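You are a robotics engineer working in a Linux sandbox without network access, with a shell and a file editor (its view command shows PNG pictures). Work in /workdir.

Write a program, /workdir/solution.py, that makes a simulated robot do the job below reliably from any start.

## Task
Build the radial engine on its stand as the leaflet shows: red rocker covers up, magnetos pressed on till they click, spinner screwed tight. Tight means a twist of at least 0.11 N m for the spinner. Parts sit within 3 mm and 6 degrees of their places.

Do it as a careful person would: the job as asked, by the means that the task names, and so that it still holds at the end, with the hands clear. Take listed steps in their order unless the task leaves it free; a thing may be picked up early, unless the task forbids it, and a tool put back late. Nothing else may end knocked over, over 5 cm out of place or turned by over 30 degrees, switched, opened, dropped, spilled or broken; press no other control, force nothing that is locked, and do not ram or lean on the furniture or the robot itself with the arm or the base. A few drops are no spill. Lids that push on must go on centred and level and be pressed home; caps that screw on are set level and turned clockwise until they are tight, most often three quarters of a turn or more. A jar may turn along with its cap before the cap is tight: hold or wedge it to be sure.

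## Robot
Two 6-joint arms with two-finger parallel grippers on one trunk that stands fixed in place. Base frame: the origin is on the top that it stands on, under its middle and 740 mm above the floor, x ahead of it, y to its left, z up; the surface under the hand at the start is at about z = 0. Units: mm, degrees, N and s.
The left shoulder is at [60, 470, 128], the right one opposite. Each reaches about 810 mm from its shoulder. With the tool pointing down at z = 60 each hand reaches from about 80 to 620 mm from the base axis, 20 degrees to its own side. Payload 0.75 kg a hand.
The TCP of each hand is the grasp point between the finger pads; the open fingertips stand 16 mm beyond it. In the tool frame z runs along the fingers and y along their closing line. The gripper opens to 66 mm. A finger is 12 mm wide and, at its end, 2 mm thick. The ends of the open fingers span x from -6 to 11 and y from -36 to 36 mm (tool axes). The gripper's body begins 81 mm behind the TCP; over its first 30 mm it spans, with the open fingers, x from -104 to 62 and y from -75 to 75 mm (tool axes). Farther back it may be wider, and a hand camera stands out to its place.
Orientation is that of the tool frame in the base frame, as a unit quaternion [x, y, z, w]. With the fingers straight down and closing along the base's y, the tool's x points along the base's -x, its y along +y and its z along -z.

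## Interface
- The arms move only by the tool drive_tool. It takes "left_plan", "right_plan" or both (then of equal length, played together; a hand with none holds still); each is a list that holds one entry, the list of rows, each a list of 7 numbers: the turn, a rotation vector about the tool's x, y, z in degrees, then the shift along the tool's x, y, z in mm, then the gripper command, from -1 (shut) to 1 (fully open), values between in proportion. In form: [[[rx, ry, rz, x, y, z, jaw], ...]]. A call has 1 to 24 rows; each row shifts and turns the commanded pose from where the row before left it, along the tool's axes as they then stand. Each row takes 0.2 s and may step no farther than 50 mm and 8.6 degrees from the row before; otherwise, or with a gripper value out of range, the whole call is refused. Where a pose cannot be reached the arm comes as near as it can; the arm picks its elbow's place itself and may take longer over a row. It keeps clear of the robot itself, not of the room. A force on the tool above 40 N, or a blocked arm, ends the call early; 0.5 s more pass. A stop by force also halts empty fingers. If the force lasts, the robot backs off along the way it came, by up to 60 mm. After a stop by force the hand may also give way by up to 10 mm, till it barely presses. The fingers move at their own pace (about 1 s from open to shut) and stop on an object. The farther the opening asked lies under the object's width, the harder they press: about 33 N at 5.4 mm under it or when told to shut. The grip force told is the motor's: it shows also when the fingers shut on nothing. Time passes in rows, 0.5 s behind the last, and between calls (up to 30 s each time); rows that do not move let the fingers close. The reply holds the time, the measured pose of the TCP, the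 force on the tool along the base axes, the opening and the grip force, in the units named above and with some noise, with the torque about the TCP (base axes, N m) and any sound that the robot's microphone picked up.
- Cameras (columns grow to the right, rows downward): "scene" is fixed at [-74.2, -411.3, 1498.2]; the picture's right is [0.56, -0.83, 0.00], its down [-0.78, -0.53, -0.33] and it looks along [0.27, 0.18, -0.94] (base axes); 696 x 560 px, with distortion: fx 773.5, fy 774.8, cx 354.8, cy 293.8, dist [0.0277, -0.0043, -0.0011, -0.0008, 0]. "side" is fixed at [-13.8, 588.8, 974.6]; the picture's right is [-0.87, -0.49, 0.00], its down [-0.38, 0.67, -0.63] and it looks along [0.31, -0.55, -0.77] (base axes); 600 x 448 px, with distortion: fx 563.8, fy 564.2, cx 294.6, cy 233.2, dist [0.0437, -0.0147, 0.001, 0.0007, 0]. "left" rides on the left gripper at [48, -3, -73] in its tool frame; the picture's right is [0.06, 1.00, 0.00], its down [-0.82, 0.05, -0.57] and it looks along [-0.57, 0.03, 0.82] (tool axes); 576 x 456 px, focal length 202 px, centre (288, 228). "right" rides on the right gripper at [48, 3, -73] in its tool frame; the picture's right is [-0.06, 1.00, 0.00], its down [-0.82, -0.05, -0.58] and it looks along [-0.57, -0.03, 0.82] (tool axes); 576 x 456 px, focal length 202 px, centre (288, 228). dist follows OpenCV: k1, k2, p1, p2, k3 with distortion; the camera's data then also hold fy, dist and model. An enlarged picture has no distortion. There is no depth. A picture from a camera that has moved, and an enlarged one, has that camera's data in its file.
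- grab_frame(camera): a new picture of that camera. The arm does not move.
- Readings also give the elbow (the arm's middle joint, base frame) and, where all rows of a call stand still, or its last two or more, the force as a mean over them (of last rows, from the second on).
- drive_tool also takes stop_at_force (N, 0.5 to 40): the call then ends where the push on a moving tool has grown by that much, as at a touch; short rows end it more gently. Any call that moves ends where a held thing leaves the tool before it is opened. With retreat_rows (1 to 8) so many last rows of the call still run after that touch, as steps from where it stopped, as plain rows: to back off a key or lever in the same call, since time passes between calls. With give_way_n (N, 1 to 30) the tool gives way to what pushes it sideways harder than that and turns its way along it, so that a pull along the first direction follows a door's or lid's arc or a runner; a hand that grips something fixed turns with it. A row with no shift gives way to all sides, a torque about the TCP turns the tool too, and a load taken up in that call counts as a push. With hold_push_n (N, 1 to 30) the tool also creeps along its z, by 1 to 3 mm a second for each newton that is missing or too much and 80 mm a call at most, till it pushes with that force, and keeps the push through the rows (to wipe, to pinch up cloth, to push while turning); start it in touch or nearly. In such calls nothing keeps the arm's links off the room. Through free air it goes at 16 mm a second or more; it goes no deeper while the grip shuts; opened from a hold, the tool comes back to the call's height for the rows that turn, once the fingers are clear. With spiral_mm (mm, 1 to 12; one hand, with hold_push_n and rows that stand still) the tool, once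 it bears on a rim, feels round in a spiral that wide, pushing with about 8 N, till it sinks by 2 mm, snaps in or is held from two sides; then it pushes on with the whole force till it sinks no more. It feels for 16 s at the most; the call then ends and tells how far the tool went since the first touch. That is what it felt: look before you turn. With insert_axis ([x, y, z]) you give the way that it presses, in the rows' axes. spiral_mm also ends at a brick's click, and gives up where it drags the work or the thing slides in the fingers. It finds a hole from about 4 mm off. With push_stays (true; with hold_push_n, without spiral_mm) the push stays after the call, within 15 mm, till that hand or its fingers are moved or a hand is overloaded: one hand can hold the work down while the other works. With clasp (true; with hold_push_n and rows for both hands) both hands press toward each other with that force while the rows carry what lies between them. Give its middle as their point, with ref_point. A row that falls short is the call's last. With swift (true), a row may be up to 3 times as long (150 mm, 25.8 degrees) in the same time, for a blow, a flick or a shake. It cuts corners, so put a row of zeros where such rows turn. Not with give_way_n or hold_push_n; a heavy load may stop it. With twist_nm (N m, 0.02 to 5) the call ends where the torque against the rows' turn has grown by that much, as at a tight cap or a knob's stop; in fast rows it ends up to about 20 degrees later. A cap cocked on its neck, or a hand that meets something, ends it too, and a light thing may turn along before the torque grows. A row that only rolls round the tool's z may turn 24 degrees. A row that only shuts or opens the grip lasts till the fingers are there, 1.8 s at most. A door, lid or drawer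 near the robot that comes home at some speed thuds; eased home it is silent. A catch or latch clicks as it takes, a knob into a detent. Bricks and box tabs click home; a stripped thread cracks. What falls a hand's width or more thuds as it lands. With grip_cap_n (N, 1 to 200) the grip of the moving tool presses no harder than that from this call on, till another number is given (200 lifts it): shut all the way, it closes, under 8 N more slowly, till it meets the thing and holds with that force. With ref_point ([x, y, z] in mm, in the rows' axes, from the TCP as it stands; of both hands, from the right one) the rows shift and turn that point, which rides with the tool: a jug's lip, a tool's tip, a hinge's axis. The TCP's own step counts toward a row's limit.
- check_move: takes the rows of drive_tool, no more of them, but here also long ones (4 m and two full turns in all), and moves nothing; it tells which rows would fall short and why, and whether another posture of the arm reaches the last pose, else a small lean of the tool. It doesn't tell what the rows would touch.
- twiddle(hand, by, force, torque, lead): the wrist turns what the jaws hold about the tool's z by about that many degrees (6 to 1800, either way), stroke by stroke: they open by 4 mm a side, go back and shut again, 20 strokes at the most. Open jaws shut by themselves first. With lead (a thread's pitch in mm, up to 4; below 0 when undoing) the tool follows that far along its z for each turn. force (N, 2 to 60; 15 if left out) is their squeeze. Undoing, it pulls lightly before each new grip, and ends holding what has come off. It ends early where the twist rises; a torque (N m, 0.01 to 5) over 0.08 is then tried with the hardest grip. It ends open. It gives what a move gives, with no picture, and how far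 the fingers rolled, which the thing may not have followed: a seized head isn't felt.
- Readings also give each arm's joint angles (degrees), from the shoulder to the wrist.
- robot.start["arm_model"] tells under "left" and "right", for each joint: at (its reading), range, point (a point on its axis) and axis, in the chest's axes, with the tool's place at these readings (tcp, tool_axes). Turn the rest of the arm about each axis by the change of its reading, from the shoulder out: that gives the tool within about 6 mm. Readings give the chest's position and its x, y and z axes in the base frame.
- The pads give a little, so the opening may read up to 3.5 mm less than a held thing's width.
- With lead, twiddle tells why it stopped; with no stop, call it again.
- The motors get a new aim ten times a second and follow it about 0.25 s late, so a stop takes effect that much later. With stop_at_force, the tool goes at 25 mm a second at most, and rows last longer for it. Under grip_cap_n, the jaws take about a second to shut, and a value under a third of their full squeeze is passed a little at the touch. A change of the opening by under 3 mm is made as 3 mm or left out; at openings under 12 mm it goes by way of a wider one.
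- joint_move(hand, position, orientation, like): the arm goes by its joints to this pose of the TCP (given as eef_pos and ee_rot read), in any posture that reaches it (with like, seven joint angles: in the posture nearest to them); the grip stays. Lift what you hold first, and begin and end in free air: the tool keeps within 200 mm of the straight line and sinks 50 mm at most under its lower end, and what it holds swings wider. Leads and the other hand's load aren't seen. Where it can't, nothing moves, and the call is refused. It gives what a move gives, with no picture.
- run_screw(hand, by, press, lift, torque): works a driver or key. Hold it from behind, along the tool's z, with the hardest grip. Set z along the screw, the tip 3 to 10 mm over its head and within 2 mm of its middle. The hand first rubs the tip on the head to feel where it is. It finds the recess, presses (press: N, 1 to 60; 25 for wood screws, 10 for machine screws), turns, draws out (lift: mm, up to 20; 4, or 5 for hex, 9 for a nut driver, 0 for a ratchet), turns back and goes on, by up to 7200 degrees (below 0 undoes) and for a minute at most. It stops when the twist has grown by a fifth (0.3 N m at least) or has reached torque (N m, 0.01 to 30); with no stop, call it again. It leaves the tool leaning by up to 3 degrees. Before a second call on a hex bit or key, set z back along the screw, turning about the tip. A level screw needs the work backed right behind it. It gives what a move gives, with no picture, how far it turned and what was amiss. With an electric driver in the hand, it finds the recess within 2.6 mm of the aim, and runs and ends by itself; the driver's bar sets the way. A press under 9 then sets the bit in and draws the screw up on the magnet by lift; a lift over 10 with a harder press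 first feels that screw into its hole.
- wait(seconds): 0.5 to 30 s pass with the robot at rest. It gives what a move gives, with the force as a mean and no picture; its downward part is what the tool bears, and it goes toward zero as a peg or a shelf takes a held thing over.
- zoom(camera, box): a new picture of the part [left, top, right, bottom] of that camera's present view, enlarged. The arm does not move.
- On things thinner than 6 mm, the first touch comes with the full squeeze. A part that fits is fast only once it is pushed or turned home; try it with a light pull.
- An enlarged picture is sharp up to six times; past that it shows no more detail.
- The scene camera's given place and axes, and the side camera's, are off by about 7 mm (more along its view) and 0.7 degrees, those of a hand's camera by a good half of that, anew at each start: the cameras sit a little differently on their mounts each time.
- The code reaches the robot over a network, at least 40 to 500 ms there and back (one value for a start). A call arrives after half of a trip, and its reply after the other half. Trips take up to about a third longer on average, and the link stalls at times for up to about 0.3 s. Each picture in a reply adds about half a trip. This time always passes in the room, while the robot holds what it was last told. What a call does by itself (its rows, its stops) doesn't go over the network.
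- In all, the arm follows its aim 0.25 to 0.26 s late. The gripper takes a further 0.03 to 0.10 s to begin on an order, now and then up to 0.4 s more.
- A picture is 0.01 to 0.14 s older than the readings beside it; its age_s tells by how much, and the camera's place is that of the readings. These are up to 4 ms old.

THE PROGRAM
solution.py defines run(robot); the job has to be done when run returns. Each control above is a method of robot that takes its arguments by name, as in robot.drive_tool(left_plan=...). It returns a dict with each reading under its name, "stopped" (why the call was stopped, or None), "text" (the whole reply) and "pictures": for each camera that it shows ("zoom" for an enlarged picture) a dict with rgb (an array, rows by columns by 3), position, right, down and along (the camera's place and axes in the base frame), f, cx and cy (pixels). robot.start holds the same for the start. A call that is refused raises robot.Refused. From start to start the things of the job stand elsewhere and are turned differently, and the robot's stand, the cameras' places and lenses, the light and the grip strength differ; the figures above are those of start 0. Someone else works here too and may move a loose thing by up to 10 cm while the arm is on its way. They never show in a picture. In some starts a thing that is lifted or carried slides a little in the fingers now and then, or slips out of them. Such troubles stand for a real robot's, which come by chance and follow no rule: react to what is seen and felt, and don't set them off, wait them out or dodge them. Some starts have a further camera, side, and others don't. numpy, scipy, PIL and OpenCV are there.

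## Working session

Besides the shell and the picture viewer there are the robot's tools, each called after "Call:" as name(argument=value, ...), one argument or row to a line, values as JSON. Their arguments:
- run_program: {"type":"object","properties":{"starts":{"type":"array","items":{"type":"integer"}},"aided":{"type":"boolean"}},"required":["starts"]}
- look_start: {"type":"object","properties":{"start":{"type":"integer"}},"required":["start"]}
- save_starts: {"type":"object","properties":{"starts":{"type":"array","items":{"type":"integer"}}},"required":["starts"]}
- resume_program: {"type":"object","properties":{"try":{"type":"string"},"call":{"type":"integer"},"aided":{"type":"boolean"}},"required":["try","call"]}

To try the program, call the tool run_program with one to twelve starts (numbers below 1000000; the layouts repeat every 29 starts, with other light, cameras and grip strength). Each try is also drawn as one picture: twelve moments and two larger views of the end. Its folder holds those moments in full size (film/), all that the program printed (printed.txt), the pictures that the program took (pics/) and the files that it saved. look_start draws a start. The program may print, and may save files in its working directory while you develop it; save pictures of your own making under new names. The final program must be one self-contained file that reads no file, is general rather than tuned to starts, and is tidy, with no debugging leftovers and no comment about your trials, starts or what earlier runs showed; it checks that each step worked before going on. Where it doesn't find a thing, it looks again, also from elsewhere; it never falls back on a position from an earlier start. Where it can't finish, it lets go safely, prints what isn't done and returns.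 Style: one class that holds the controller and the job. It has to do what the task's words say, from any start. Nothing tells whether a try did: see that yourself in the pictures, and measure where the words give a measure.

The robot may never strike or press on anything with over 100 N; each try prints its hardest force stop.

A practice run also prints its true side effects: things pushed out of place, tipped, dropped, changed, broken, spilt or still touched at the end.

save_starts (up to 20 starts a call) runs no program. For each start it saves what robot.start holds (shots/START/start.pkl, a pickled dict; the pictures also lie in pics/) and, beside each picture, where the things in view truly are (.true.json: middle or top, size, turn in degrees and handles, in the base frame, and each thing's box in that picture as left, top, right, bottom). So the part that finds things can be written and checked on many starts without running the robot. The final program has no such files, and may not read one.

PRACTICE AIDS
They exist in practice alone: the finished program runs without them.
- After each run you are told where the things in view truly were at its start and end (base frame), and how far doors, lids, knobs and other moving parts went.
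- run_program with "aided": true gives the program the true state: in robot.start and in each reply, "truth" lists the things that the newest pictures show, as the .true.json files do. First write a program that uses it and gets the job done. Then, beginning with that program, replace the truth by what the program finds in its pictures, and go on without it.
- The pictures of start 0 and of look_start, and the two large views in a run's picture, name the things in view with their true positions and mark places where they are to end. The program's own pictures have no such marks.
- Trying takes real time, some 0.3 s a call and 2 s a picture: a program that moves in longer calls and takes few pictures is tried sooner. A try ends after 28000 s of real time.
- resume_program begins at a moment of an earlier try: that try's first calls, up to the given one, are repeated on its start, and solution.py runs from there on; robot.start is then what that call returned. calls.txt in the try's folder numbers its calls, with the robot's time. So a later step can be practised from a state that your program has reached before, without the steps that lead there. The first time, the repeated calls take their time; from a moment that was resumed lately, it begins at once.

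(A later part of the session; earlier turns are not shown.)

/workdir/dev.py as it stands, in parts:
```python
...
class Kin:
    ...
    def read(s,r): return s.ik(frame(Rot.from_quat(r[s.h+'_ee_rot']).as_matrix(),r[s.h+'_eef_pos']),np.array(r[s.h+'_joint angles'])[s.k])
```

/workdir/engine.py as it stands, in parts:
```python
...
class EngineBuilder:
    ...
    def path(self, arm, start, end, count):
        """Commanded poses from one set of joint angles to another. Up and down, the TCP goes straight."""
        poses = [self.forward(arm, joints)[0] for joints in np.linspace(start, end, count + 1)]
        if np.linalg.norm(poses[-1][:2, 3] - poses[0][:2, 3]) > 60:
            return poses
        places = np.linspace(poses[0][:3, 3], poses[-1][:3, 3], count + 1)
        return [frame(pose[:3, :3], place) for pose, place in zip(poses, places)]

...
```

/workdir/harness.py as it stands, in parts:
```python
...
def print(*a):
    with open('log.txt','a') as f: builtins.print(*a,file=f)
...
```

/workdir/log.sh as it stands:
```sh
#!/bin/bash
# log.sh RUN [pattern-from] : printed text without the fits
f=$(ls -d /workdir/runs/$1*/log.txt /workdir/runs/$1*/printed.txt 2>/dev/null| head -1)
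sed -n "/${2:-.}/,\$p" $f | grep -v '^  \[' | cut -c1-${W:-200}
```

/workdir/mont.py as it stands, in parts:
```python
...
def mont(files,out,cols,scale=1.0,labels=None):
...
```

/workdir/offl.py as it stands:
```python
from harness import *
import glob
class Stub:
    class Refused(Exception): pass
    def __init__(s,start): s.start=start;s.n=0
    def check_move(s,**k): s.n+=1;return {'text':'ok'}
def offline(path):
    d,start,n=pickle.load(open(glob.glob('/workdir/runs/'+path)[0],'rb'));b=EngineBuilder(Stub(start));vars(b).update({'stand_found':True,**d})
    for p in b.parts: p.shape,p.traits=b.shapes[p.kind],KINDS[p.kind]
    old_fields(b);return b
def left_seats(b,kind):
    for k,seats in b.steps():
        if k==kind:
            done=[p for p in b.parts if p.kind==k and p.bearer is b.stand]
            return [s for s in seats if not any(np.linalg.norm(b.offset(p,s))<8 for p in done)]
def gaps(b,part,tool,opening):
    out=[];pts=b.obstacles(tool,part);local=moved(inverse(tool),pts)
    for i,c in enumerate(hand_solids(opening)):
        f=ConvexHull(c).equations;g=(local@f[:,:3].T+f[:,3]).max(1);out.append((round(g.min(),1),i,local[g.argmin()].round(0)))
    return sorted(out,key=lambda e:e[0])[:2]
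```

```bash
cd /workdir; ./log.sh 043_start64 | grep -v '^   s' | grep -E 'FOUND|MIRAGE|INJECT|SEARCH|PICK|left |slid|!!' | tail -30; ./mk.sh; cp engine.py solution.py; cmp engine.py solution.py; awk 'length>120' solution.py; cat src/a_geometry.py src/b_shapes.py
```

```text
FOUND magneto [ 234. -532.] 0 -> [ 233.  -527.4    8. ] 0 overlap 0.00
FOUND magneto [ 186. -524.] 0 -> [ 183.4 -519.2    8. ] 0 overlap 0.00
FOUND planet [ 338. -538.] 0 -> [ 329.9 -543.3    8. ] 1 overlap 0.00
FOUND planet [ 384. -544.] 0 -> [ 377.6 -550.8    8. ] 1 overlap 0.00
FOUND planet [ 292. -530.] 0 -> [ 283.3 -536.     8. ] 1 overlap 0.00
PICK right ring [ 259. -403.    8.] tool z [-0.17  0.17 -0.97] yaw 45 cost 2.4 opening 28
slid True [-0.27  0.27  0.12  0.14  0.14  0.19] [3.0, 4.4, -2.5] 14.4 127.1
left True [ 0.08  0.14 -0.49  0.06 -0.1   0.  ] [-0.1, 1.0, -7.3] 21.4 132.0
INJECT false verdict ring
!! Trying again: the ring is not where it was (injected).
SEARCH ['rin'] [ 352. -209.] 1
FOUND ring [ 352. -212.] 0 -> [ 351.5 -211.9   13.5] 0 overlap 0.12
FOUND ring [ 368. -212.] 0 -> [ 359.8 -213.7    7.9] 0 overlap 0.13
FOUND ring [ 354. -196.] 0 -> [ 350.7 -210.6   18.7] 0 overlap 0.11
FOUND ring [ 352. -228.] 0 -> [ 352.  -212.2   16.3] 0 overlap 0.11
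FOUND ring [ 352. -209.] -72 -> [ 351.9 -209.9   33.5] -72 overlap 0.05
PICK right ring [ 352. -210.   33.] tool z [-0.01  0.31 -0.95] yaw 3 cost 2.8 opening 28
slid True [ 0.36 -0.75  0.74 -0.06 -0.03 -0.51] [3.4, 1.8, 0.5] 14.4 191.8
left True [-0.04  0.19 -0.31  0.17 -0.19  0.  ] [-0.1, 0.5, -4.1] 20.4 196.8
PICK right drum [ 258. -401.    8.] tool z [-0. -0. -1.] yaw -0 cost 2.4 opening 36
slid True [ 0.16  0.51 -0.06  0.08  0.01 -0.68] [6.3, 5.6, 11.3] 20.6 262.5
left True [-0.33  0.25 -0.3  -0.03 -0.06 -0.  ] [1.1, 1.4, -6.6] 28.8 266.6
INJECT false verdict drum
!! Trying again: the drum is not where it was (injected).
SEARCH ['dru'] [ 352. -209.] 1
FOUND drum [ 352. -209.] -72 -> [ 351.8 -209.2   46.3] -72 overlap 0.12
PICK right drum [ 352. -209.   46.] tool z [ 0.21 -0.18 -0.96] yaw -42 cost 3.6 opening 36
slid True [ 0.54 -0.19 -0.22  0.1  -0.09 -0.03] [0.5, -0.7, 6.5] 19.7 347.0
left True [ 0.3  -0.47 -0.1  -0.04 -0.09  0.  ] [1.5, 1.1, -1.6] 29.5 351.1
!! The engine is built.
"""Builds the model radial engine on its stand, in the order of its leaflet.

The parts are found by their colours, then measured by fitting the edges of their shapes to pictures
of the hand cameras. One Kalman filter holds the places of all parts together with the errors of the
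arms and of their cameras, so that every picture also calibrates the arm that took it.
Poses are 4 x 4 matrices in mm; angles are in degrees, except in six-number twists (radians).
"""
import contextlib
import functools
import itertools
from types import SimpleNamespace as Record

import cv2
import numpy as np
from scipy.ndimage import median_filter
from scipy.spatial import ConvexHull, KDTree
from scipy.spatial.transform import Rotation


# ---------------------------------------------------------------- poses

def frame(axes, origin=(0, 0, 0)):
    pose = np.eye(4)
    pose[:3, :3], pose[:3, 3] = axes, origin
    return pose


def shift(x=0.0, y=0.0, z=0.0):
    return frame(np.eye(3), (x, y, z))


def twist(six):
    return frame(cv2.Rodrigues(np.array(six[3:], float))[0], six[:3])


def untwist(pose):
    return np.r_[pose[:3, 3], Rotation.from_matrix(pose[:3, :3]).as_rotvec()]


def turn(axis, degrees):
    six = np.zeros(6)
    six[3 + "xyz".index(axis)] = np.radians(degrees)
    return twist(six)


def inverse(pose):
    return frame(pose[:3, :3].T, -pose[:3, :3].T @ pose[:3, 3])


def moved(pose, points):
    return np.asarray(points, float) @ pose[:3, :3].T + pose[:3, 3]


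def difference(first, second, length, radians):
    """The twist from one pose to another, in units of this length and this angle."""
    return untwist(inverse(first) @ second) / np.repeat([length, radians], 3)


def lacking(pose, goal, point=(0, 0, 0)):
    """The shift that a point riding with pose lacks of where goal would have it, and the turn that is lacking."""
    rotation = Rotation.from_matrix(goal[:3, :3] @ pose[:3, :3].T)
    return np.r_[moved(goal, point) - moved(pose, point), rotation.as_rotvec()]


def heading(pose):
    return np.degrees(np.arctan2(pose[1, 0], pose[0, 0]))


def lean(pose):
    return np.degrees(np.arccos(np.clip(pose[2, 2], -1, 1)))


def wrapped(degrees, period=360.0):
    return (degrees + period / 2) % period - period / 2


def squared_up(axes):
    u, _, v = np.linalg.svd(np.array(axes, float).T)
    return u @ v


def spread(across, along, tilt, spin):
    """Covariance of a twist from standard deviations in mm and degrees."""
    return np.diag(np.r_[across, across, along, np.radians([tilt, tilt, spin])] ** 2)


def carried_over(pose, covariance):
    """A twist's covariance, given in the axes pose, in the axes that pose is given in."""
    axes = pose[:3, :3]
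    adjoint = np.block([[axes, np.cross(pose[:3, 3], axes.T).T], [np.zeros((3, 3)), axes]])
    return adjoint @ covariance @ adjoint.T


# ---------------------------------------------------------------- shapes
# A shape is a list of convex solids, each (corners, tone). Solids of different tone show an edge
# where they meet. PLAIN solids hide what lies behind them, but their own edges are not used.

PLAIN, BORE = -1, 9
SEVENTH = 360 / 7
NOTCHES = [90 + k * SEVENTH for k in range(7)]
DOWELS = [-90 - SEVENTH, -90 + SEVENTH]
PINS = [90, 210, 330]
DOWEL_RADIUS, PIN_RADIUS = 39.0, 17.8
SHAFT_TOP, DOWEL_TOP, WALL_TOP, MAT_TOP = 150.0, 93.0, 70.0, 8.0


def lathe(profile, x=0.0, sides=32):
    angles = np.arange(sides) * 2 * np.pi / sides
    return np.array([[x + r * np.cos(a), r * np.sin(a), z] for r, z in profile for a in angles])


def block(xs, ys, zs):
    return np.array([[x, y, z] for x in xs for y in ys for z in zs], float)


def bevelled(xs, ys, zs, bevel):
    spans = np.array([xs, ys, zs], float)
    return np.vstack([block(*(spans + np.outer(1 - kept, [bevel, -bevel]))) for kept in np.eye(3)])


def spun(corners, degrees):
    return moved(turn("z", degrees), corners)


def bore(radius, top, x=0.0):
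    return lathe([(radius, top - 0.5), (radius, top + 0.02)], x)


def toothed(root, tip, teeth, height):
    tooth = np.vstack([block([root - 0.2], [-1.05, 1.05], [0, height]), block([tip], [-0.42, 0.42], [0, height])])
    return [(lathe([(root, 0), (root, height)]), 0)] + [(spun(tooth, k * 360 / teeth), 0) for k in range(teeth)]


def stand_solids():
    half = np.tan(np.pi / 7)
    solids = [(lathe([(62, 0), (62, 12.2), (58, 16.2)], sides=64), 0), (lathe([(24, 16.2), (24, 40.6)]), PLAIN),
              (np.vstack([spun(block([38], [38 * half], [40.6, 46]), a) for a in NOTCHES]), 1),
              (lathe([(4.97, 46), (4.97, 136)]), 2), (lathe([(4.9, 136), (4.9, 148)]), PLAIN),
              (lathe([(4.1, 148), (4.1, SHAFT_TOP)]), 3)]
    for a in NOTCHES:
        sill = [[x, side * x * half, z] for x in (33, 38) for side in (-1, 1) for z in (46, 54)]
        solids.append((spun(sill, a), 1))
        for side in (-1, 1):
            cheek = [[x, side * y, z] for x in (33, 38)
                     for y, z in ((8.25, 54), (x * half, 54), (x * half, WALL_TOP), (9.75, WALL_TOP), (8.25, 68.3))]
            solids.append((spun(cheek, a), 1))
    for a in DOWELS:
        solids.append((spun(lathe([(2.55, WALL_TOP), (2.55, 90.6), (1.2, DOWEL_TOP)], DOWEL_RADIUS, 16), a), 3))
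    for a in (45, 135, 225, 315):
        solids.append((spun(block([22, 77.8], [-4.6, 4.6], [25.6, 34.2]), a), 0))
        for back, face, brow in ((54, 58.3, 56.3), (77.8, 73.6, 75.6)):
            lug = [[x, y, z] for y in (-4.6, 4.6)
                   for x, z in ((back, 34.2), (face, 34.2), (face, 41.1), (brow, 43.9), (back, 43.9))]
            solids.append((spun(lug, a), 0))
    return solids


def ring_solids():
    section = lathe([(7, 0)], 66, 16)[:, [0, 2, 1]] + [0, 0, 7]
    return [(np.vstack([spun(section, a), spun(section, a + 7.5)]), 0) for a in np.arange(0, 360, 7.5)]


def drum_solids():
    return [(lathe([(22, 0.9), (22, 7), (20, 9)], sides=48), 0), (lathe([(11, 9), (11, 22), (10, 23)]), 0),
            (bore(5.35, 23), BORE)]


def cylinder_solids():
    """Its x runs from the foot to the head along the barrel, and is the radius on the engine less 58 mm."""
    def barrel(profile):
        return lathe(profile, sides=24)[:, [2, 0, 1]]

    solids = [(block([29.9, 32.8], [-10.9, 10.9], [-7.8, 7.7]), 0), (block([32.8, 38.4], [-7.9, 7.9], [-7.8, 7.7]), 0),
              (bevelled([38.4, 41.4], [-12.45, 12.45], [-12, 12], 0.8), 0),
              (barrel([(13.5, 41.4), (13.5, 65.6)]), PLAIN), (barrel([(14, 65.6), (14, 78), (7, 84.4)]), PLAIN)]
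    rocker = bevelled([72.8, 88.8], [3, 12], [5.9, 16.9], 2)
    rod = np.vstack([barrel([(1.3, 41.4)]) + [0, 4.3, 13.3], barrel([(1.3, 73)]) + [0, 7.6, 14.5]])
    for side in (-1, 1):
        solids += [(rocker * [1, side, 1], 1), (rod * [1, side, 1], PLAIN)]
    return [(corners + [-58, 0, 14], tone) for corners, tone in solids]


def cover_solids():
    corners = [spun(block([41.45], [0], [0, 8.2]), -90 + k * SEVENTH) for k in (0, 2, 3, 4, 5)]
    plate = np.vstack(corners + [spun(block([34.1], [-10.9, 10.9], [0, 8.2]), a) for a in DOWELS])
    ear = np.vstack([lathe([(9.05, 8.2), (9.05, 12)], DOWEL_RADIUS, 12), block([22], [-9.05, 9.05], [8.2, 12])])
    solids = [(plate, 0), (lathe([(29, 8.2), (29, 18.3), (28.5, 19.2)], sides=48), 0), (bore(5.3, 19.2), BORE)]
    for a in PINS:
        solids.append((spun(lathe([(2.58, 19.2), (2.58, 28.7), (1.2, 31)], PIN_RADIUS, 16), a), 1))
    for a in DOWELS:
        solids += [(spun(ear, a), 0), (spun(bore(2.72, 12, DOWEL_RADIUS), a), BORE)]
    return solids + [(spun(lathe([(1.77, 8.2), (1.77, 10)], 34, 6), a), 1) for a in NOTCHES]


def magneto_solids():
    return [(lathe([(8, 0), (8, 16)]), 0), (lathe([(7, 16), (7, 20)]), PLAIN), (lathe([(8, 20), (8, 30), (5, 33)]), 0)]


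def planet_solids():
    return toothed(7.0, 8.05, 16, 12) + [(bore(2.7, 12), BORE)]


def sun_solids():
    return toothed(8.5, 9.52, 19, 12) + [(lathe([(8.03, 12), (8.03, 22)]), 0), (bore(5.3, 22), BORE)]


def nose_solids():
    return [(lathe([(29, 0), (29, 12), (26.55, 18.2), (16, 32)], sides=48), 0), (bore(5.32, 32), BORE)]


def propeller_solids():
    def section(x, half_chord, half_thickness, pitch):
        ellipse = lathe([(1, 0)], 0, 24)[:, [2, 0, 1]] * [0, half_chord, half_thickness]
        return moved(shift(x, 0, 8) @ turn("x", pitch), ellipse)

    sections = [section(*entry) for entry in ((14, 7.94, 5.64, 27), (24, 8.46, 4.67, 38), (45, 11.55, 1.64, 29),
                                              (72, 12, 1.82, 21.7), (97, 8.5, 1.5, 16), (110, 3, 1, 14))]
    blade = [(np.vstack(sections[k:k + 2]), 0 if k < 3 else PLAIN) for k in range(5)]
    return [(lathe([(15, 1), (15, 15), (14, 16)]), 0), (bore(5.35, 16), BORE)] + [
        (spun(corners, angle), tone) for corners, tone in blade for angle in (0, 180)]


def spinner_solids():
    profile = [(15, 1.5), (15, 12.7), (14.45, 17), (13.2, 22), (10.35, 27), (6.3, 31), (2.5, 33.4), (0.2, 34)]
    return [(lathe(profile), 0)]


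def finger_solids(side):
    """One finger in the tool's axes, with its tip's inner face at y = 0."""
    def bar(outline):
        return np.array([[x, side * y, z] for x, z in outline for y in ((16 - z) * 0.103, 2.3 + (16 - z) * 0.398)])

    base = np.vstack([bar([(-18.9, -32), (18.5, -32)]), block([-20, 30], [5 * side, 30 * side], [-44, -58])])
    return [(bar([(-1.05, 16), (8.8, 16), (12.5, -2.3), (-7.85, -2.3)]), 0),
            (bar([(2.7, -2.3), (12.5, -2.3), (18.5, -32), (8.5, -32)]), 0),
            (bar([(2.7, -2.3), (-7.85, -2.3), (-18.9, -32), (-10.6, -32)]), 0), (base, PLAIN)]


def make_shape(solids, pitch=0.5):
    """The faces of each solid, and points along its edges with the normals of the two faces that meet there."""
    faces, edges, cloud = [], [], []
    for index, (corners, tone) in enumerate(solids):
        hull = ConvexHull(corners)
        faces.append(hull.equations[np.unique(hull.equations.round(4), axis=0, return_index=True)[1]])
        cloud.append(np.linspace(corners[hull.simplices], corners[hull.simplices[:, [1, 2, 0]]], 30).reshape(-1, 3))
        for face, (corner, neighbours) in enumerate(zip(hull.simplices, hull.neighbors)):
            for k, other in enumerate(neighbours):
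                first, second = hull.equations[face, :3], hull.equations[other, :3]
                if tone != PLAIN and other > face and first @ second < 0.99995:
                    edges.append(np.r_[corners[corner[k - 1]], corners[corner[k - 2]], first, second, index])
    edges = np.array(edges)
    lengths = np.linalg.norm(edges[:, 3:6] - edges[:, :3], axis=1)
    counts = np.maximum(1, np.round(lengths / pitch)).astype(int)
    share = np.concatenate([(np.arange(n) + 0.5) / n for n in counts])[:, None]
    edges, lengths = np.repeat(edges, counts, axis=0), np.repeat(lengths, counts)[:, None]
    centres = np.array([(corners.min(0) + corners.max(0)) / 2 for corners, _ in solids])
    points = edges[:, :3] * (1 - share) + edges[:, 3:6] * share
    cloud = np.vstack(cloud)
    cloud = cloud[np.unique(np.round(cloud / 3) @ [1, 1e3, 1e6], return_index=True)[1]]
    return Record(solids=solids, faces=faces, cloud=cloud, centres=centres,
                  corners=np.vstack([corners for corners, _ in solids]),
                  radii=np.array([np.linalg.norm(s[0] - c, axis=1).max() for s, c in zip(solids, centres)]),
                  points=points, ways=(edges[:, 3:6] - edges[:, :3]) / lengths, first=edges[:, 6:9],
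                  second=edges[:, 9:12], owner=edges[:, 12].astype(int), middle=(points.min(0) + points.max(0)) / 2,
                  sharp=(edges[:, 6:9] * edges[:, 9:12]).sum(1) < np.cos(np.radians(28)))
```

Call:
run_program(
  starts=[70,71,72,73,74,75,76,77,78,79],
)

```text
start 70: the program ran to its end; ended at 1534 s after 1219 calls; force stops 0; side effects: none; picture: runs/044_start70/film.png
truly, at the start (base frame, mm): engine stand middle [403.0, -199.0, 75.0], turned -111.0 degrees; exhaust ring middle [247.0, -406.0, 15.0], turned -90.0 degrees; cam drum middle [247.0, -406.0, 20.0], turned -90.0 degrees; engine cylinder middle [201.0, -42.0, 24.0], turned -70.0 degrees; engine cylinder middle [169.0, 46.0, 24.0], turned -70.0 degrees; engine cylinder middle [263.0, -20.0, 24.0], turned -70.0 degrees; engine cylinder middle [231.0, 68.0, 24.0], turned -70.0 degrees; engine cylinder middle [325.0, 2.0, 24.0], turned -70.0 degrees; engine cylinder middle [294.0, 91.0, 24.0], turned -70.0 degrees; engine cylinder middle [387.0, 24.0, 24.0], turned -70.0 degrees; front crankcase middle [397.0, -382.0, 23.0], turned -90.0 degrees; planet gear middle [294.0, -533.0, 14.0], turned -90.0 degrees; planet gear middle [342.0, -533.0, 14.0], turned -90.0 degrees; planet gear middle [390.0, -533.0, 14.0], turned -90.0 degrees; sun gear middle [438.0, -532.0, 19.0], turned -90.0 degrees; nose case middle [367.0, 118.0, 24.0], turned -70.0 degrees
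truly, at the end (base frame, mm): engine stand middle [403.0, -199.0, 75.0], turned -111.0 degrees; exhaust ring middle [403.0, -199.0, 41.0], turned 130.0 degrees; cam drum middle [403.0, -199.0, 58.0], turned -124.0 degrees; engine cylinder middle [412.0, -140.0, 64.0], turned 82.0 degrees; engine cylinder middle [459.0, -220.0, 64.0], turned -21.0 degrees; engine cylinder middle [455.0, -169.0, 64.0], turned 31.0 degrees; engine cylinder middle [363.0, -155.0, 64.0], turned 133.0 degrees; engine cylinder middle [421.0, -255.0, 64.0], turned -72.0 degrees; engine cylinder middle [344.0, -203.0, 64.0], turned -175.0 degrees; engine cylinder middle [370.0, -248.0, 64.0], turned -124.0 degrees; front crankcase middle [401.0, -198.0, 85.0], turned -111.0 degrees; planet gear middle [419.0, -206.0, 94.0], turned -14.0 degrees; planet gear middle [400.0, -181.0, 94.0], turned 106.0 degrees; planet gear middle [389.0, -210.0, 94.0], turned -131.0 degrees; sun gear middle [404.0, -199.0, 99.0], turned 179.0 degrees; nose case middle [404.0, -199.0, 104.0], turned 152.0 degrees
The engine is built.

start 71: the program ran to its end; ended at 1301 s after 1122 calls; force stops 0; side effects: none; picture: runs/044_start71/film.png
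truly, at the start (base frame, mm): engine stand middle [345.0, -176.0, 75.0], turned -103.0 degrees; exhaust ring middle [269.0, -411.0, 15.0], turned -76.0 degrees; cam drum middle [269.0, -411.0, 20.0], turned -76.0 degrees; engine cylinder middle [191.0, 19.0, 24.0], turned -93.0 degrees; engine cylinder middle [195.0, 113.0, 24.0], turned -93.0 degrees; engine cylinder middle [257.0, 16.0, 24.0], turned -93.0 degrees; engine cylinder middle [261.0, 110.0, 24.0], turned -93.0 degrees; engine cylinder middle [322.0, 13.0, 24.0], turned -93.0 degrees; engine cylinder middle [327.0, 107.0, 24.0], turned -93.0 degrees; engine cylinder middle [388.0, 10.0, 24.0], turned -93.0 degrees; front crankcase middle [409.0, -355.0, 23.0], turned -76.0 degrees; planet gear middle [344.0, -525.0, 14.0], turned -76.0 degrees; planet gear middle [390.0, -514.0, 14.0], turned -76.0 degrees; planet gear middle [437.0, -502.0, 14.0], turned -76.0 degrees; sun gear middle [484.0, -491.0, 19.0], turned -76.0 degrees; nose case middle [405.0, 104.0, 24.0], turned -93.0 degrees
truly, at the end (base frame, mm): engine stand middle [345.0, -176.0, 75.0], turned -103.0 degrees; exhaust ring middle [345.0, -176.0, 41.0], turned -42.0 degrees; cam drum middle [345.0, -175.0, 58.0], turned -85.0 degrees; engine cylinder middle [392.0, -139.0, 64.0], turned 38.0 degrees; engine cylinder middle [403.0, -189.0, 64.0], turned -12.0 degrees; engine cylinder middle [345.0, -116.0, 64.0], turned 90.0 degrees; engine cylinder middle [299.0, -139.0, 64.0], turned 141.0 degrees; engine cylinder middle [287.0, -188.0, 64.0], turned -168.0 degrees; engine cylinder middle [370.0, -229.0, 64.0], turned -65.0 degrees; engine cylinder middle [319.0, -229.0, 64.0], turned -116.0 degrees; front crankcase middle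 [343.0, -175.0, 85.0], turned -104.0 degrees; planet gear middle [362.0, -180.0, 94.0], turned -80.0 degrees; planet gear middle [340.0, -158.0, 94.0], turned -148.0 degrees; planet gear middle [333.0, -188.0, 94.0], turned -19.0 degrees; sun gear middle [345.0, -176.0, 99.0], turned -118.0 degrees; nose case middle [345.0, -176.0, 104.0], turned 47.0 degrees
Trying again: the planet is not where it was.
The engine is built.

start 72: the program ran to its end; ended at 1428 s after 1317 calls; force stops 0; side effects: none; picture: runs/044_start72/film.png
truly, at the start (base frame, mm): engine stand middle [405.0, -249.0, 75.0], turned -52.0 degrees; exhaust ring middle [264.0, -446.0, 15.0], turned -91.0 degrees; cam drum middle [264.0, -446.0, 20.0], turned -91.0 degrees; engine cylinder middle [249.0, -59.0, 24.0], turned -78.0 degrees; engine cylinder middle [230.0, 33.0, 24.0], turned -78.0 degrees; engine cylinder middle [314.0, -45.0, 24.0], turned -78.0 degrees; engine cylinder middle [295.0, 47.0, 24.0], turned -78.0 degrees; engine cylinder middle [379.0, -32.0, 24.0], turned -78.0 degrees; engine cylinder middle [360.0, 60.0, 24.0], turned -78.0 degrees; engine cylinder middle [443.0, -19.0, 24.0], turned -78.0 degrees; front crankcase middle [414.0, -427.0, 23.0], turned -91.0 degrees; planet gear middle [308.0, -575.0, 14.0], turned -91.0 degrees; planet gear middle [356.0, -576.0, 14.0], turned -91.0 degrees; planet gear middle [404.0, -577.0, 14.0], turned -91.0 degrees; sun gear middle [452.0, -578.0, 19.0], turned -91.0 degrees; nose case middle [436.0, 77.0, 24.0], turned -78.0 degrees
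truly, at the end (base frame, mm): engine stand middle [405.0, -249.0, 75.0], turned -52.0 degrees; exhaust ring middle [405.0, -249.0, 41.0], turned 53.0 degrees; cam drum middle [405.0, -250.0, 58.0], turned -142.0 degrees; engine cylinder middle [405.0, -190.0, 64.0], turned 89.0 degrees; engine cylinder middle [452.0, -213.0, 64.0], turned 38.0 degrees; engine cylinder middle [463.0, -264.0, 64.0], turned -14.0 degrees; engine cylinder middle [359.0, -212.0, 64.0], turned 140.0 degrees; engine cylinder middle [430.0, -303.0, 64.0], turned -65.0 degrees; engine cylinder middle [379.0, -302.0, 64.0], turned -116.0 degrees; engine cylinder middle [347.0, -261.0, 64.0], turned -168.0 degrees; front crankcase middle [404.0, -251.0, 85.0], turned -52.0 degrees; planet gear middle [419.0, -239.0, 94.0], turned -104.0 degrees; planet gear middle [408.0, -267.0, 94.0], turned -66.0 degrees; planet gear middle [389.0, -243.0, 94.0], turned 166.0 degrees; sun gear middle [405.0, -249.0, 99.0], turned -20.0 degrees; nose case middle [405.0, -249.0, 104.0], turned -160.0 degrees
Trying again: the cylinder does not go on in this hold.
The engine is built.

start 73: the program ran to its end; ended at 1768 s after 1264 calls; force stops 0; side effects: none; picture: runs/044_start73/film.png
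truly, at the start (base frame, mm): engine stand middle [348.0, -253.0, 75.0], turned -88.0 degrees; exhaust ring middle [268.0, -453.0, 15.0], turned -81.0 degrees; cam drum middle [268.0, -453.0, 20.0], turned -81.0 degrees; engine cylinder middle [178.0, -27.0, 24.0], turned -104.0 degrees; engine cylinder middle [201.0, 64.0, 24.0], turned -104.0 degrees; engine cylinder middle [242.0, -43.0, 24.0], turned -104.0 degrees; engine cylinder middle [265.0, 48.0, 24.0], turned -104.0 degrees; engine cylinder middle [307.0, -59.0, 24.0], turned -104.0 degrees; engine cylinder middle [329.0, 33.0, 24.0], turned -104.0 degrees; engine cylinder middle [371.0, -74.0, 24.0], turned -104.0 degrees; front crankcase middle [412.0, -407.0, 23.0], turned -81.0 degrees; planet gear middle [333.0, -572.0, 14.0], turned -81.0 degrees; planet gear middle [381.0, -564.0, 14.0], turned -81.0 degrees; planet gear middle [428.0, -557.0, 14.0], turned -81.0 degrees; sun gear middle [476.0, -549.0, 19.0], turned -81.0 degrees; nose case middle [405.0, 16.0, 24.0], turned -104.0 degrees
truly, at the end (base frame, mm): engine stand middle [349.0, -253.0, 75.0], turned -88.0 degrees; exhaust ring middle [349.0, -253.0, 41.0], turned 163.0 degrees; cam drum middle [349.0, -253.0, 58.0], turned -62.0 degrees; engine cylinder middle [388.0, -298.0, 64.0], turned -49.0 degrees; engine cylinder middle [296.0, -281.0, 64.0], turned -152.0 degrees; engine cylinder middle [384.0, -205.0, 64.0], turned 54.0 degrees; engine cylinder middle [295.0, -229.0, 64.0], turned 156.0 degrees; engine cylinder middle [408.0, -251.0, 64.0], turned 2.0 degrees; engine cylinder middle [334.0, -196.0, 64.0], turned 105.0 degrees; engine cylinder middle [338.0, -311.0, 64.0], turned -101.0 degrees; front crankcase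 middle [347.0, -253.0, 85.0], turned -88.0 degrees; planet gear middle [367.0, -253.0, 94.0], turned -173.0 degrees; planet gear middle [341.0, -269.0, 94.0], turned -94.0 degrees; planet gear middle [340.0, -238.0, 94.0], turned 153.0 degrees; sun gear middle [349.0, -253.0, 99.0], turned 27.0 degrees; nose case middle [349.0, -252.0, 104.0], turned 55.0 degrees
Trying again: the nose does not go on in this hold.
The engine is built.

start 74: the program ran to its end; ended at 1874 s after 1212 calls; force stops 0; side effects: none; picture: runs/044_start74/film.png
truly, at the start (base frame, mm): engine stand middle [377.0, -186.0, 75.0], turned -71.0 degrees; exhaust ring middle [283.0, -418.0, 15.0], turned -82.0 degrees; cam drum middle [283.0, -418.0, 20.0], turned -82.0 degrees; engine cylinder middle [112.0, 22.0, 24.0], turned -101.0 degrees; engine cylinder middle [130.0, 114.0, 24.0], turned -101.0 degrees; engine cylinder middle [177.0, 9.0, 24.0], turned -101.0 degrees; engine cylinder middle [195.0, 102.0, 24.0], turned -101.0 degrees; engine cylinder middle [242.0, -3.0, 24.0], turned -101.0 degrees; engine cylinder middle [260.0, 89.0, 24.0], turned -101.0 degrees; engine cylinder middle [307.0, -16.0, 24.0], turned -101.0 degrees; front crankcase middle [429.0, -376.0, 23.0], turned -82.0 degrees; planet gear middle [346.0, -539.0, 14.0], turned -82.0 degrees; planet gear middle [394.0, -532.0, 14.0], turned -82.0 degrees; planet gear middle [441.0, -526.0, 14.0], turned -82.0 degrees; sun gear middle [489.0, -519.0, 19.0], turned -82.0 degrees; nose case middle [336.0, 76.0, 24.0], turned -101.0 degrees
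truly, at the end (base frame, mm): engine stand middle [378.0, -186.0, 75.0], turned -71.0 degrees; exhaust ring middle [378.0, -186.0, 41.0], turned -154.0 degrees; cam drum middle [377.0, -186.0, 58.0], turned -124.0 degrees; engine cylinder middle [335.0, -228.0, 64.0], turned -136.0 degrees; engine cylinder middle [346.0, -136.0, 64.0], turned 123.0 degrees; engine cylinder middle [319.0, -179.0, 64.0], turned 173.0 degrees; engine cylinder middle [427.0, -219.0, 64.0], turned -34.0 degrees; engine cylinder middle [398.0, -130.0, 64.0], turned 70.0 degrees; engine cylinder middle [383.0, -245.0, 64.0], turned -84.0 degrees; engine cylinder middle [434.0, -168.0, 64.0], turned 19.0 degrees; front crankcase middle [376.0, -186.0, 85.0], turned -71.0 degrees; planet gear middle [395.0, -180.0, 94.0], turned -139.0 degrees; planet gear middle [374.0, -203.0, 94.0], turned -90.0 degrees; sun gear middle [377.0, -186.0, 99.0], turned -98.0 degrees; nose case middle [378.0, -186.0, 104.0], turned 83.0 degrees; propeller middle [378.0, -186.0, 128.0], turned -70.0 degrees
Trying again: the cylinder is not where it was.
The engine is built.

start 75: the program ran to its end; ended at 1321 s after 1834 calls; force stops 0; side effects: none; picture: runs/044_start75/film.png
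truly, at the start (base frame, mm): engine stand middle [336.0, -248.0, 75.0], turned -83.0 degrees; exhaust ring middle [252.0, -438.0, 15.0], turned -96.0 degrees; cam drum middle [252.0, -438.0, 20.0], turned -96.0 degrees; engine cylinder middle [229.0, -85.0, 24.0], turned -61.0 degrees; engine cylinder middle [183.0, -3.0, 24.0], turned -61.0 degrees; engine cylinder middle [286.0, -53.0, 24.0], turned -61.0 degrees; engine cylinder middle [240.0, 29.0, 24.0], turned -61.0 degrees; engine cylinder middle [344.0, -20.0, 24.0], turned -61.0 degrees; engine cylinder middle [298.0, 61.0, 24.0], turned -61.0 degrees; engine cylinder middle [401.0, 12.0, 24.0], turned -61.0 degrees; front crankcase middle [404.0, -432.0, 23.0], turned -96.0 degrees; planet gear middle [285.0, -570.0, 14.0], turned -96.0 degrees; planet gear middle [332.0, -575.0, 14.0], turned -96.0 degrees; planet gear middle [380.0, -580.0, 14.0], turned -96.0 degrees; sun gear middle [428.0, -585.0, 19.0], turned -96.0 degrees; nose case middle [365.0, 101.0, 24.0], turned -61.0 degrees
truly, at the end (base frame, mm): engine stand middle [336.0, -248.0, 75.0], turned -83.0 degrees; exhaust ring middle [336.0, -248.0, 41.0], turned -58.0 degrees; cam drum middle [336.0, -249.0, 58.0], turned -44.0 degrees; engine cylinder middle [367.0, -198.0, 64.0], turned 58.0 degrees; engine cylinder middle [316.0, -193.0, 64.0], turned 109.0 degrees; engine cylinder middle [395.0, -241.0, 64.0], turned 7.0 degrees; engine cylinder middle [378.0, -290.0, 64.0], turned -45.0 degrees; engine cylinder middle [280.0, -229.0, 64.0], turned 161.0 degrees; engine cylinder middle [330.0, -307.0, 64.0], turned -96.0 degrees; engine cylinder middle [286.0, -280.0, 64.0], turned -148.0 degrees; front crankcase middle [334.0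, -249.0, 85.0], turned -83.0 degrees; planet gear middle [354.0, -246.0, 94.0], turned 178.0 degrees; planet gear middle [326.0, -234.0, 94.0], turned 116.0 degrees; planet gear middle [329.0, -265.0, 94.0], turned -123.0 degrees; sun gear middle [336.0, -249.0, 99.0], turned -106.0 degrees; nose case middle [336.0, -248.0, 104.0], turned 97.0 degrees
Trying again: the cylinder is not where it was.
The engine is built.

start 76: the program ran to its end; ended at 1377 s after 1131 calls; force stops 0; side effects: none; picture: runs/044_start76/film.png
truly, at the start (base frame, mm): engine stand middle [349.0, -180.0, 75.0], turned -64.0 degrees; exhaust ring middle [295.0, -379.0, 15.0], turned -97.0 degrees; cam drum middle [295.0, -379.0, 20.0], turned -97.0 degrees; engine cylinder middle [229.0, -20.0, 24.0], turned -91.0 degrees; engine cylinder middle [230.0, 74.0, 24.0], turned -91.0 degrees; engine cylinder middle [295.0, -20.0, 24.0], turned -91.0 degrees; engine cylinder middle [296.0, 74.0, 24.0], turned -91.0 degrees; engine cylinder middle [361.0, -21.0, 24.0], turned -91.0 degrees; engine cylinder middle [362.0, 73.0, 24.0], turned -91.0 degrees; engine cylinder middle [427.0, -22.0, 24.0], turned -91.0 degrees; front crankcase middle [447.0, -374.0, 23.0], turned -97.0 degrees; planet gear middle [326.0, -512.0, 14.0], turned -97.0 degrees; planet gear middle [374.0, -517.0, 14.0], turned -97.0 degrees; planet gear middle [422.0, -522.0, 14.0], turned -97.0 degrees; sun gear middle [470.0, -528.0, 19.0], turned -97.0 degrees; nose case middle [440.0, 73.0, 24.0], turned -91.0 degrees
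truly, at the end (base frame, mm): engine stand middle [349.0, -180.0, 75.0], turned -64.0 degrees; exhaust ring middle [349.0, -180.0, 41.0], turned 21.0 degrees; cam drum middle [349.0, -181.0, 58.0], turned -159.0 degrees; engine cylinder middle [403.0, -155.0, 64.0], turned 26.0 degrees; engine cylinder middle [363.0, -123.0, 64.0], turned 77.0 degrees; engine cylinder middle [363.0, -238.0, 64.0], turned -77.0 degrees; engine cylinder middle [403.0, -206.0, 64.0], turned -26.0 degrees; engine cylinder middle [290.0, -180.0, 64.0], turned 180.0 degrees; engine cylinder middle [313.0, -134.0, 64.0], turned 128.0 degrees; engine cylinder middle [313.0, -227.0, 64.0], turned -128.0 degrees; front crankcase middle [348.0, -182.0, 85.0], turned -64.0 degrees; planet gear middle [365.0, -173.0, 94.0], turned -75.0 degrees; planet gear middle [335.0, -171.0, 94.0], turned -135.0 degrees; planet gear middle [348.0, -199.0, 94.0], turned -14.0 degrees; sun gear middle [349.0, -180.0, 99.0], turned 48.0 degrees; nose case middle [349.0, -181.0, 104.0], turned -168.0 degrees
Trying again: the cylinder is not where it was.
Trying again: the cylinder does not go on in this hold.
The engine is built.

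start 77: the program ran to its end; ended at 1538 s after 1158 calls; force stops 0; side effects: none; picture: runs/044_start77/film.png
truly, at the start (base frame, mm): engine stand middle [335.0, -158.0, 75.0], turned -94.0 degrees; exhaust ring middle [278.0, -338.0, 15.0], turned -95.0 degrees; cam drum middle [278.0, -338.0, 20.0], turned -95.0 degrees; engine cylinder middle [245.0, -2.0, 24.0], turned -82.0 degrees; engine cylinder middle [231.0, 91.0, 24.0], turned -82.0 degrees; engine cylinder middle [310.0, 8.0, 24.0], turned -82.0 degrees; engine cylinder middle [297.0, 101.0, 24.0], turned -82.0 degrees; engine cylinder middle [376.0, 17.0, 24.0], turned -82.0 degrees; engine cylinder middle [362.0, 110.0, 24.0], turned -82.0 degrees; engine cylinder middle [441.0, 27.0, 24.0], turned -82.0 degrees; front crankcase middle [429.0, -329.0, 23.0], turned -95.0 degrees; planet gear middle [313.0, -469.0, 14.0], turned -95.0 degrees; planet gear middle [360.0, -473.0, 14.0], turned -95.0 degrees; planet gear middle [408.0, -477.0, 14.0], turned -95.0 degrees; sun gear middle [456.0, -482.0, 19.0], turned -95.0 degrees; nose case middle [439.0, 123.0, 24.0], turned -82.0 degrees
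truly, at the end (base frame, mm): engine stand middle [336.0, -158.0, 75.0], turned -95.0 degrees; exhaust ring middle [336.0, -158.0, 41.0], turned 125.0 degrees; cam drum middle [336.0, -159.0, 58.0], turned -85.0 degrees; engine cylinder middle [395.0, -164.0, 64.0], turned -6.0 degrees; engine cylinder middle [377.0, -116.0, 64.0], turned 46.0 degrees; engine cylinder middle [368.0, -208.0, 64.0], turned -57.0 degrees; engine cylinder middle [328.0, -100.0, 64.0], turned 97.0 degrees; engine cylinder middle [285.0, -128.0, 64.0], turned 149.0 degrees; engine cylinder middle [280.0, -179.0, 64.0], turned -160.0 degrees; engine cylinder middle [318.0, -215.0, 64.0], turned -108.0 degrees; front crankcase middle [334.0, -158.0, 85.0], turned -95.0 degrees; planet gear middle [353.0, -160.0, 94.0], turned -104.0 degrees; planet gear middle [328.0, -142.0, 94.0], turned -166.0 degrees; planet gear middle [325.0, -173.0, 94.0], turned -45.0 degrees; sun gear middle [336.0, -158.0, 99.0], turned -177.0 degrees; nose case middle [336.0, -159.0, 104.0], turned -86.0 degrees
Trying again: the cylinder is not where it was.
The engine is built.

start 78: the program ran to its end; ended at 1348 s after 1149 calls; force stops 0; side effects: none; picture: runs/044_start78/film.png
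truly, at the start (base frame, mm): engine stand middle [378.0, -170.0, 75.0], turned -96.0 degrees; exhaust ring middle [256.0, -407.0, 15.0], turned -79.0 degrees; cam drum middle [256.0, -407.0, 20.0], turned -79.0 degrees; engine cylinder middle [197.0, -2.0, 24.0], turned -94.0 degrees; engine cylinder middle [204.0, 92.0, 24.0], turned -94.0 degrees; engine cylinder middle [263.0, -7.0, 24.0], turned -94.0 degrees; engine cylinder middle [270.0, 87.0, 24.0], turned -94.0 degrees; engine cylinder middle [328.0, -12.0, 24.0], turned -94.0 degrees; engine cylinder middle [335.0, 82.0, 24.0], turned -94.0 degrees; engine cylinder middle [394.0, -16.0, 24.0], turned -94.0 degrees; front crankcase middle [399.0, -357.0, 23.0], turned -79.0 degrees; planet gear middle [325.0, -524.0, 14.0], turned -79.0 degrees; planet gear middle [372.0, -515.0, 14.0], turned -79.0 degrees; planet gear middle [419.0, -506.0, 14.0], turned -79.0 degrees; sun gear middle [466.0, -497.0, 19.0], turned -79.0 degrees; nose case middle [413.0, 78.0, 24.0], turned -94.0 degrees
truly, at the end (base frame, mm): engine stand middle [378.0, -170.0, 75.0], turned -96.0 degrees; exhaust ring middle [378.0, -170.0, 41.0], turned -175.0 degrees; cam drum middle [378.0, -170.0, 58.0], turned -159.0 degrees; engine cylinder middle [420.0, -128.0, 64.0], turned 45.0 degrees; engine cylinder middle [410.0, -220.0, 64.0], turned -58.0 degrees; engine cylinder middle [371.0, -111.0, 64.0], turned 97.0 degrees; engine cylinder middle [328.0, -139.0, 64.0], turned 148.0 degrees; engine cylinder middle [437.0, -176.0, 64.0], turned -6.0 degrees; engine cylinder middle [359.0, -226.0, 64.0], turned -109.0 degrees; engine cylinder middle [322.0, -190.0, 64.0], turned -161.0 degrees; front crankcase middle [376.0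, -170.0, 85.0], turned -96.0 degrees; planet gear middle [371.0, -154.0, 94.0], turned 39.0 degrees; planet gear middle [396.0, -173.0, 94.0], turned -77.0 degrees; planet gear middle [368.0, -185.0, 94.0], turned -22.0 degrees; sun gear middle [378.0, -170.0, 99.0], turned -132.0 degrees; nose case middle [378.0, -170.0, 104.0], turned 50.0 degrees
The engine is built.

start 79: the program ran to its end; ended at 1418 s after 1235 calls; force stops 0; side effects: none; picture: runs/044_start79/film.png
truly, at the start (base frame, mm): engine stand middle [378.0, -223.0, 75.0], turned -99.0 degrees; exhaust ring middle [270.0, -436.0, 15.0], turned -86.0 degrees; cam drum middle [270.0, -436.0, 20.0], turned -86.0 degrees; engine cylinder middle [167.0, -44.0, 24.0], turned -91.0 degrees; engine cylinder middle [168.0, 50.0, 24.0], turned -91.0 degrees; engine cylinder middle [233.0, -45.0, 24.0], turned -91.0 degrees; engine cylinder middle [234.0, 49.0, 24.0], turned -91.0 degrees; engine cylinder middle [299.0, -46.0, 24.0], turned -91.0 degrees; engine cylinder middle [300.0, 48.0, 24.0], turned -91.0 degrees; engine cylinder middle [365.0, -47.0, 24.0], turned -91.0 degrees; front crankcase middle [418.0, -403.0, 23.0], turned -86.0 degrees; planet gear middle [325.0, -560.0, 14.0], turned -86.0 degrees; planet gear middle [373.0, -557.0, 14.0], turned -86.0 degrees; planet gear middle [421.0, -553.0, 14.0], turned -86.0 degrees; sun gear middle [469.0, -549.0, 19.0], turned -86.0 degrees; nose case middle [378.0, 49.0, 24.0], turned -91.0 degrees
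truly, at the end (base frame, mm): engine stand middle [376.0, -221.0, 75.0], turned -97.0 degrees; exhaust ring middle [376.0, -221.0, 41.0], turned -62.0 degrees; cam drum middle [376.0, -221.0, 58.0], turned -179.0 degrees; engine cylinder middle [418.0, -179.0, 64.0], turned 44.0 degrees; engine cylinder middle [408.0, -271.0, 64.0], turned -58.0 degrees; engine cylinder middle [369.0, -162.0, 64.0], turned 96.0 degrees; engine cylinder middle [326.0, -189.0, 64.0], turned 147.0 degrees; engine cylinder middle [435.0, -227.0, 64.0], turned -6.0 degrees; engine cylinder middle [356.0, -277.0, 64.0], turned -110.0 degrees; engine cylinder middle [320.0, -240.0, 64.0], turned -161.0 degrees; front crankcase middle [374.0, -220.0, 85.0], turned -97.0 degrees; planet gear middle [369.0, -204.0, 94.0], turned 136.0 degrees; planet gear middle [394.0, -223.0, 94.0], turned -180.0 degrees; planet gear middle [365.0, -235.0, 94.0], turned -119.0 degrees; sun gear middle [376.0, -221.0, 99.0], turned -166.0 degrees; nose case middle [376.0, -221.0, 104.0], turned 68.0 degrees
Trying again: the propeller does not go on in this hold.
The engine is built.
```

```bash
cd /workdir; ls runs/044_start74 runs/044_start74/film; ls runs/044_start74/pics | wc -l; ls runs/044_start74/pics | tail -5; cat runs/044_start74/printed.txt; tail -5 runs/044_start74/calls.txt; cat t21.py; cat mont.py
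```

```text
runs/044_start74:
calls.txt
film
film.png
pics
printed.txt
solution.py

runs/044_start74/film:
00_0s.png
01_57s.png
02_121s.png
03_195s.png
04_303s.png
05_461s.png
06_632s.png
07_828s.png
08_1021s.png
09_1266s.png
10_1565s.png
11_1874s.png
454
988_zoom.png
994_zoom.json
994_zoom.png
997_zoom.json
997_zoom.png
Trying again: the cylinder is not where it was.
The engine is built.
1208 1864.5 s drive_tool
1209 1865.8 s drive_tool
1210 1867.6 s drive_tool
1211 1868.8 s joint_move
1212 1873.5 s drive_tool
from offl import *
from PIL import Image
from mont import mont
ims=[];lab=[]
for run in sorted(glob.glob(f'runs/{sys.argv[1]}_*')):
    fs=sorted(glob.glob(run+'/fits/*.pkl'))[::-1]
    r=next((r for r in map(load,fs[:12]) if r['kind']=='stand'),None)
    if r is None or 'built' not in open(run+'/log.txt').read(): continue
    T=r['B'][0][1]@(twist(r['fit']['twist']) if r['fit'] else np.eye(4));im=np.clip(255*(r['pic']['rgb']/255.)**(1/1.6),0,255).astype(np.uint8).copy()
    for a,c in((0,(0,255,0)),(6,(255,0,255)),(-6,(255,0,255))):
        P=moved(T@turn('z',a),[[x,0,130] for x in range(-110,111,4) if abs(x)>(20 if a==0 else 80)]);P=P[P[:,2]>10]
        for u in project(r['pic'],P): cv2.circle(im,tuple(int(v) for v in u),2,c,-1)
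    ims.append(Image.fromarray(im));lab.append(run[9:])
mont(ims[:9],'/workdir/v/a.png',3,0.7,lab[:9])
import sys
from PIL import Image, ImageDraw
def mont(files,out,cols,scale=1.0,labels=None):
    ims=[Image.open(f).convert('RGB') if isinstance(f,str) else f for f in files]
    w=int(max(i.width for i in ims)*scale);h=int(max(i.height for i in ims)*scale)
    rows=(len(ims)+cols-1)//cols
    M=Image.new('RGB',(w*cols,h*rows))
    for k,i in enumerate(ims):
        i=i.resize((int(i.width*scale),int(i.height*scale)),Image.LANCZOS)
        d=ImageDraw.Draw(i); d.text((3,3),str(labels[k]) if labels else (files[k][-24:] if isinstance(files[k],str) else str(k)),fill=(255,255,0))
        M.paste(i,((k%cols)*w,(k//cols)*h))
    M.save(out)
if __name__=='__main__':
    mont(sys.argv[4:],sys.argv[1],int(sys.argv[2]),float(sys.argv[3]))
```

View /workdir/runs/044_start74/film.png

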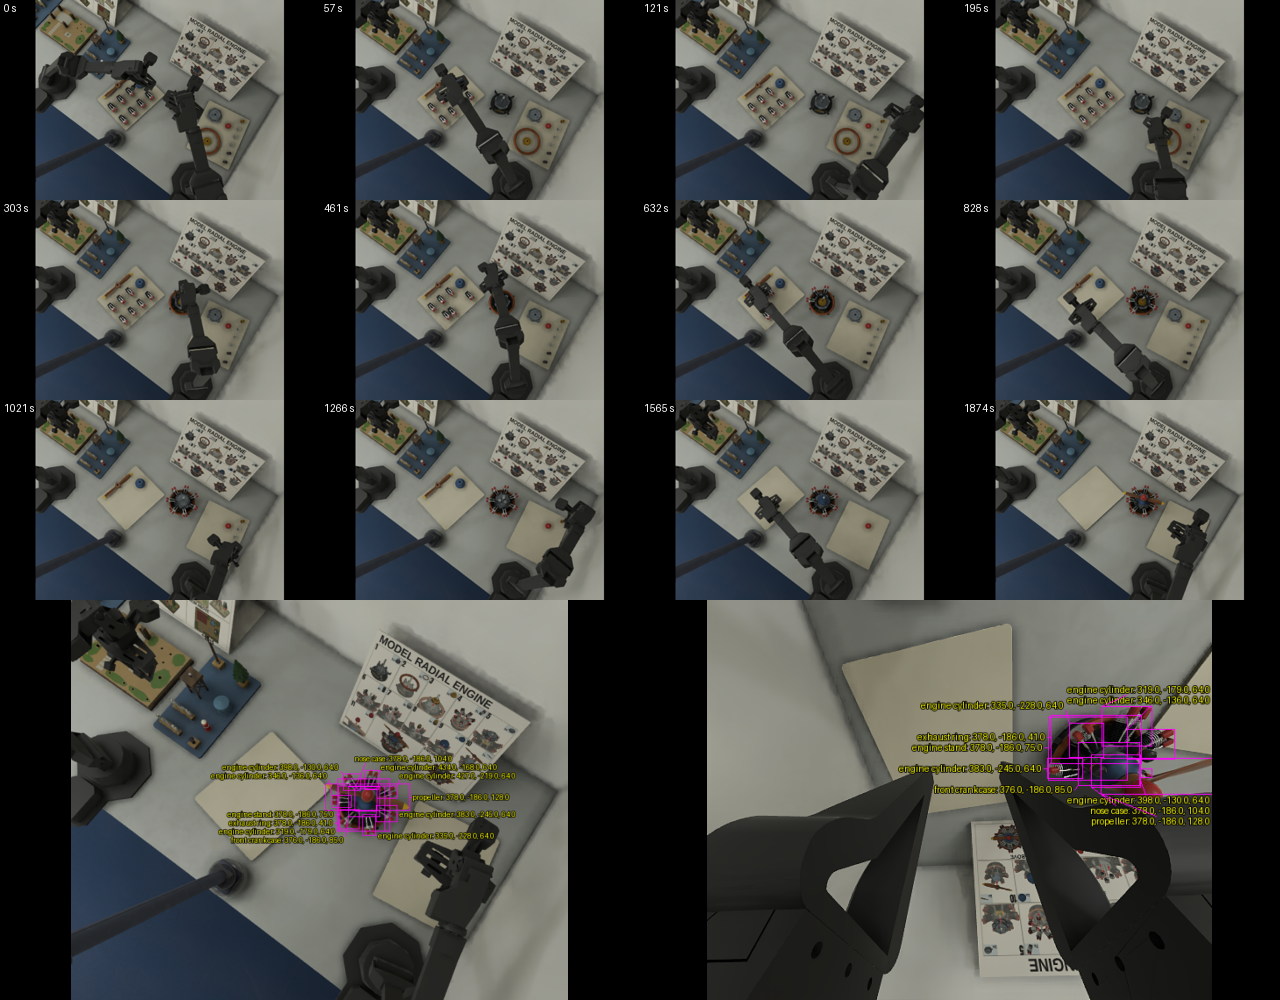

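```bash
cd /workdir; python - <<'E'
import glob,os,json
from mont import mont
from PIL import Image
import numpy as np
def pics(run):
    return sorted(glob.glob(run+'/pics/*_zoom.png'),key=lambda f:int(os.path.basename(f).split('_')[0]))
def bright(f):
    a=np.array(Image.open(f).convert('RGB'))/255.
    return Image.fromarray((255*a**(1/1.5)).astype(np.uint8))
fs=pics('runs/044_start74')
print(len(fs),open(fs[-1][:-4]+'.json').read())
sel=fs[-48:]
mont([bright(f) for f in sel],'v/a.png',8,0.33,[os.path.basename(f) for f in sel])
E
```

```text
223 {"position": [426.0, -171.2, 255.6], "right": [0.3664, -0.9297, -0.0375], "down": [-0.745, -0.3174, 0.5867], "along": [-0.5573, -0.187, -0.809], "f": 522.4, "cx": 276.4, "cy": 457.9, "age_s": 0.041}
```

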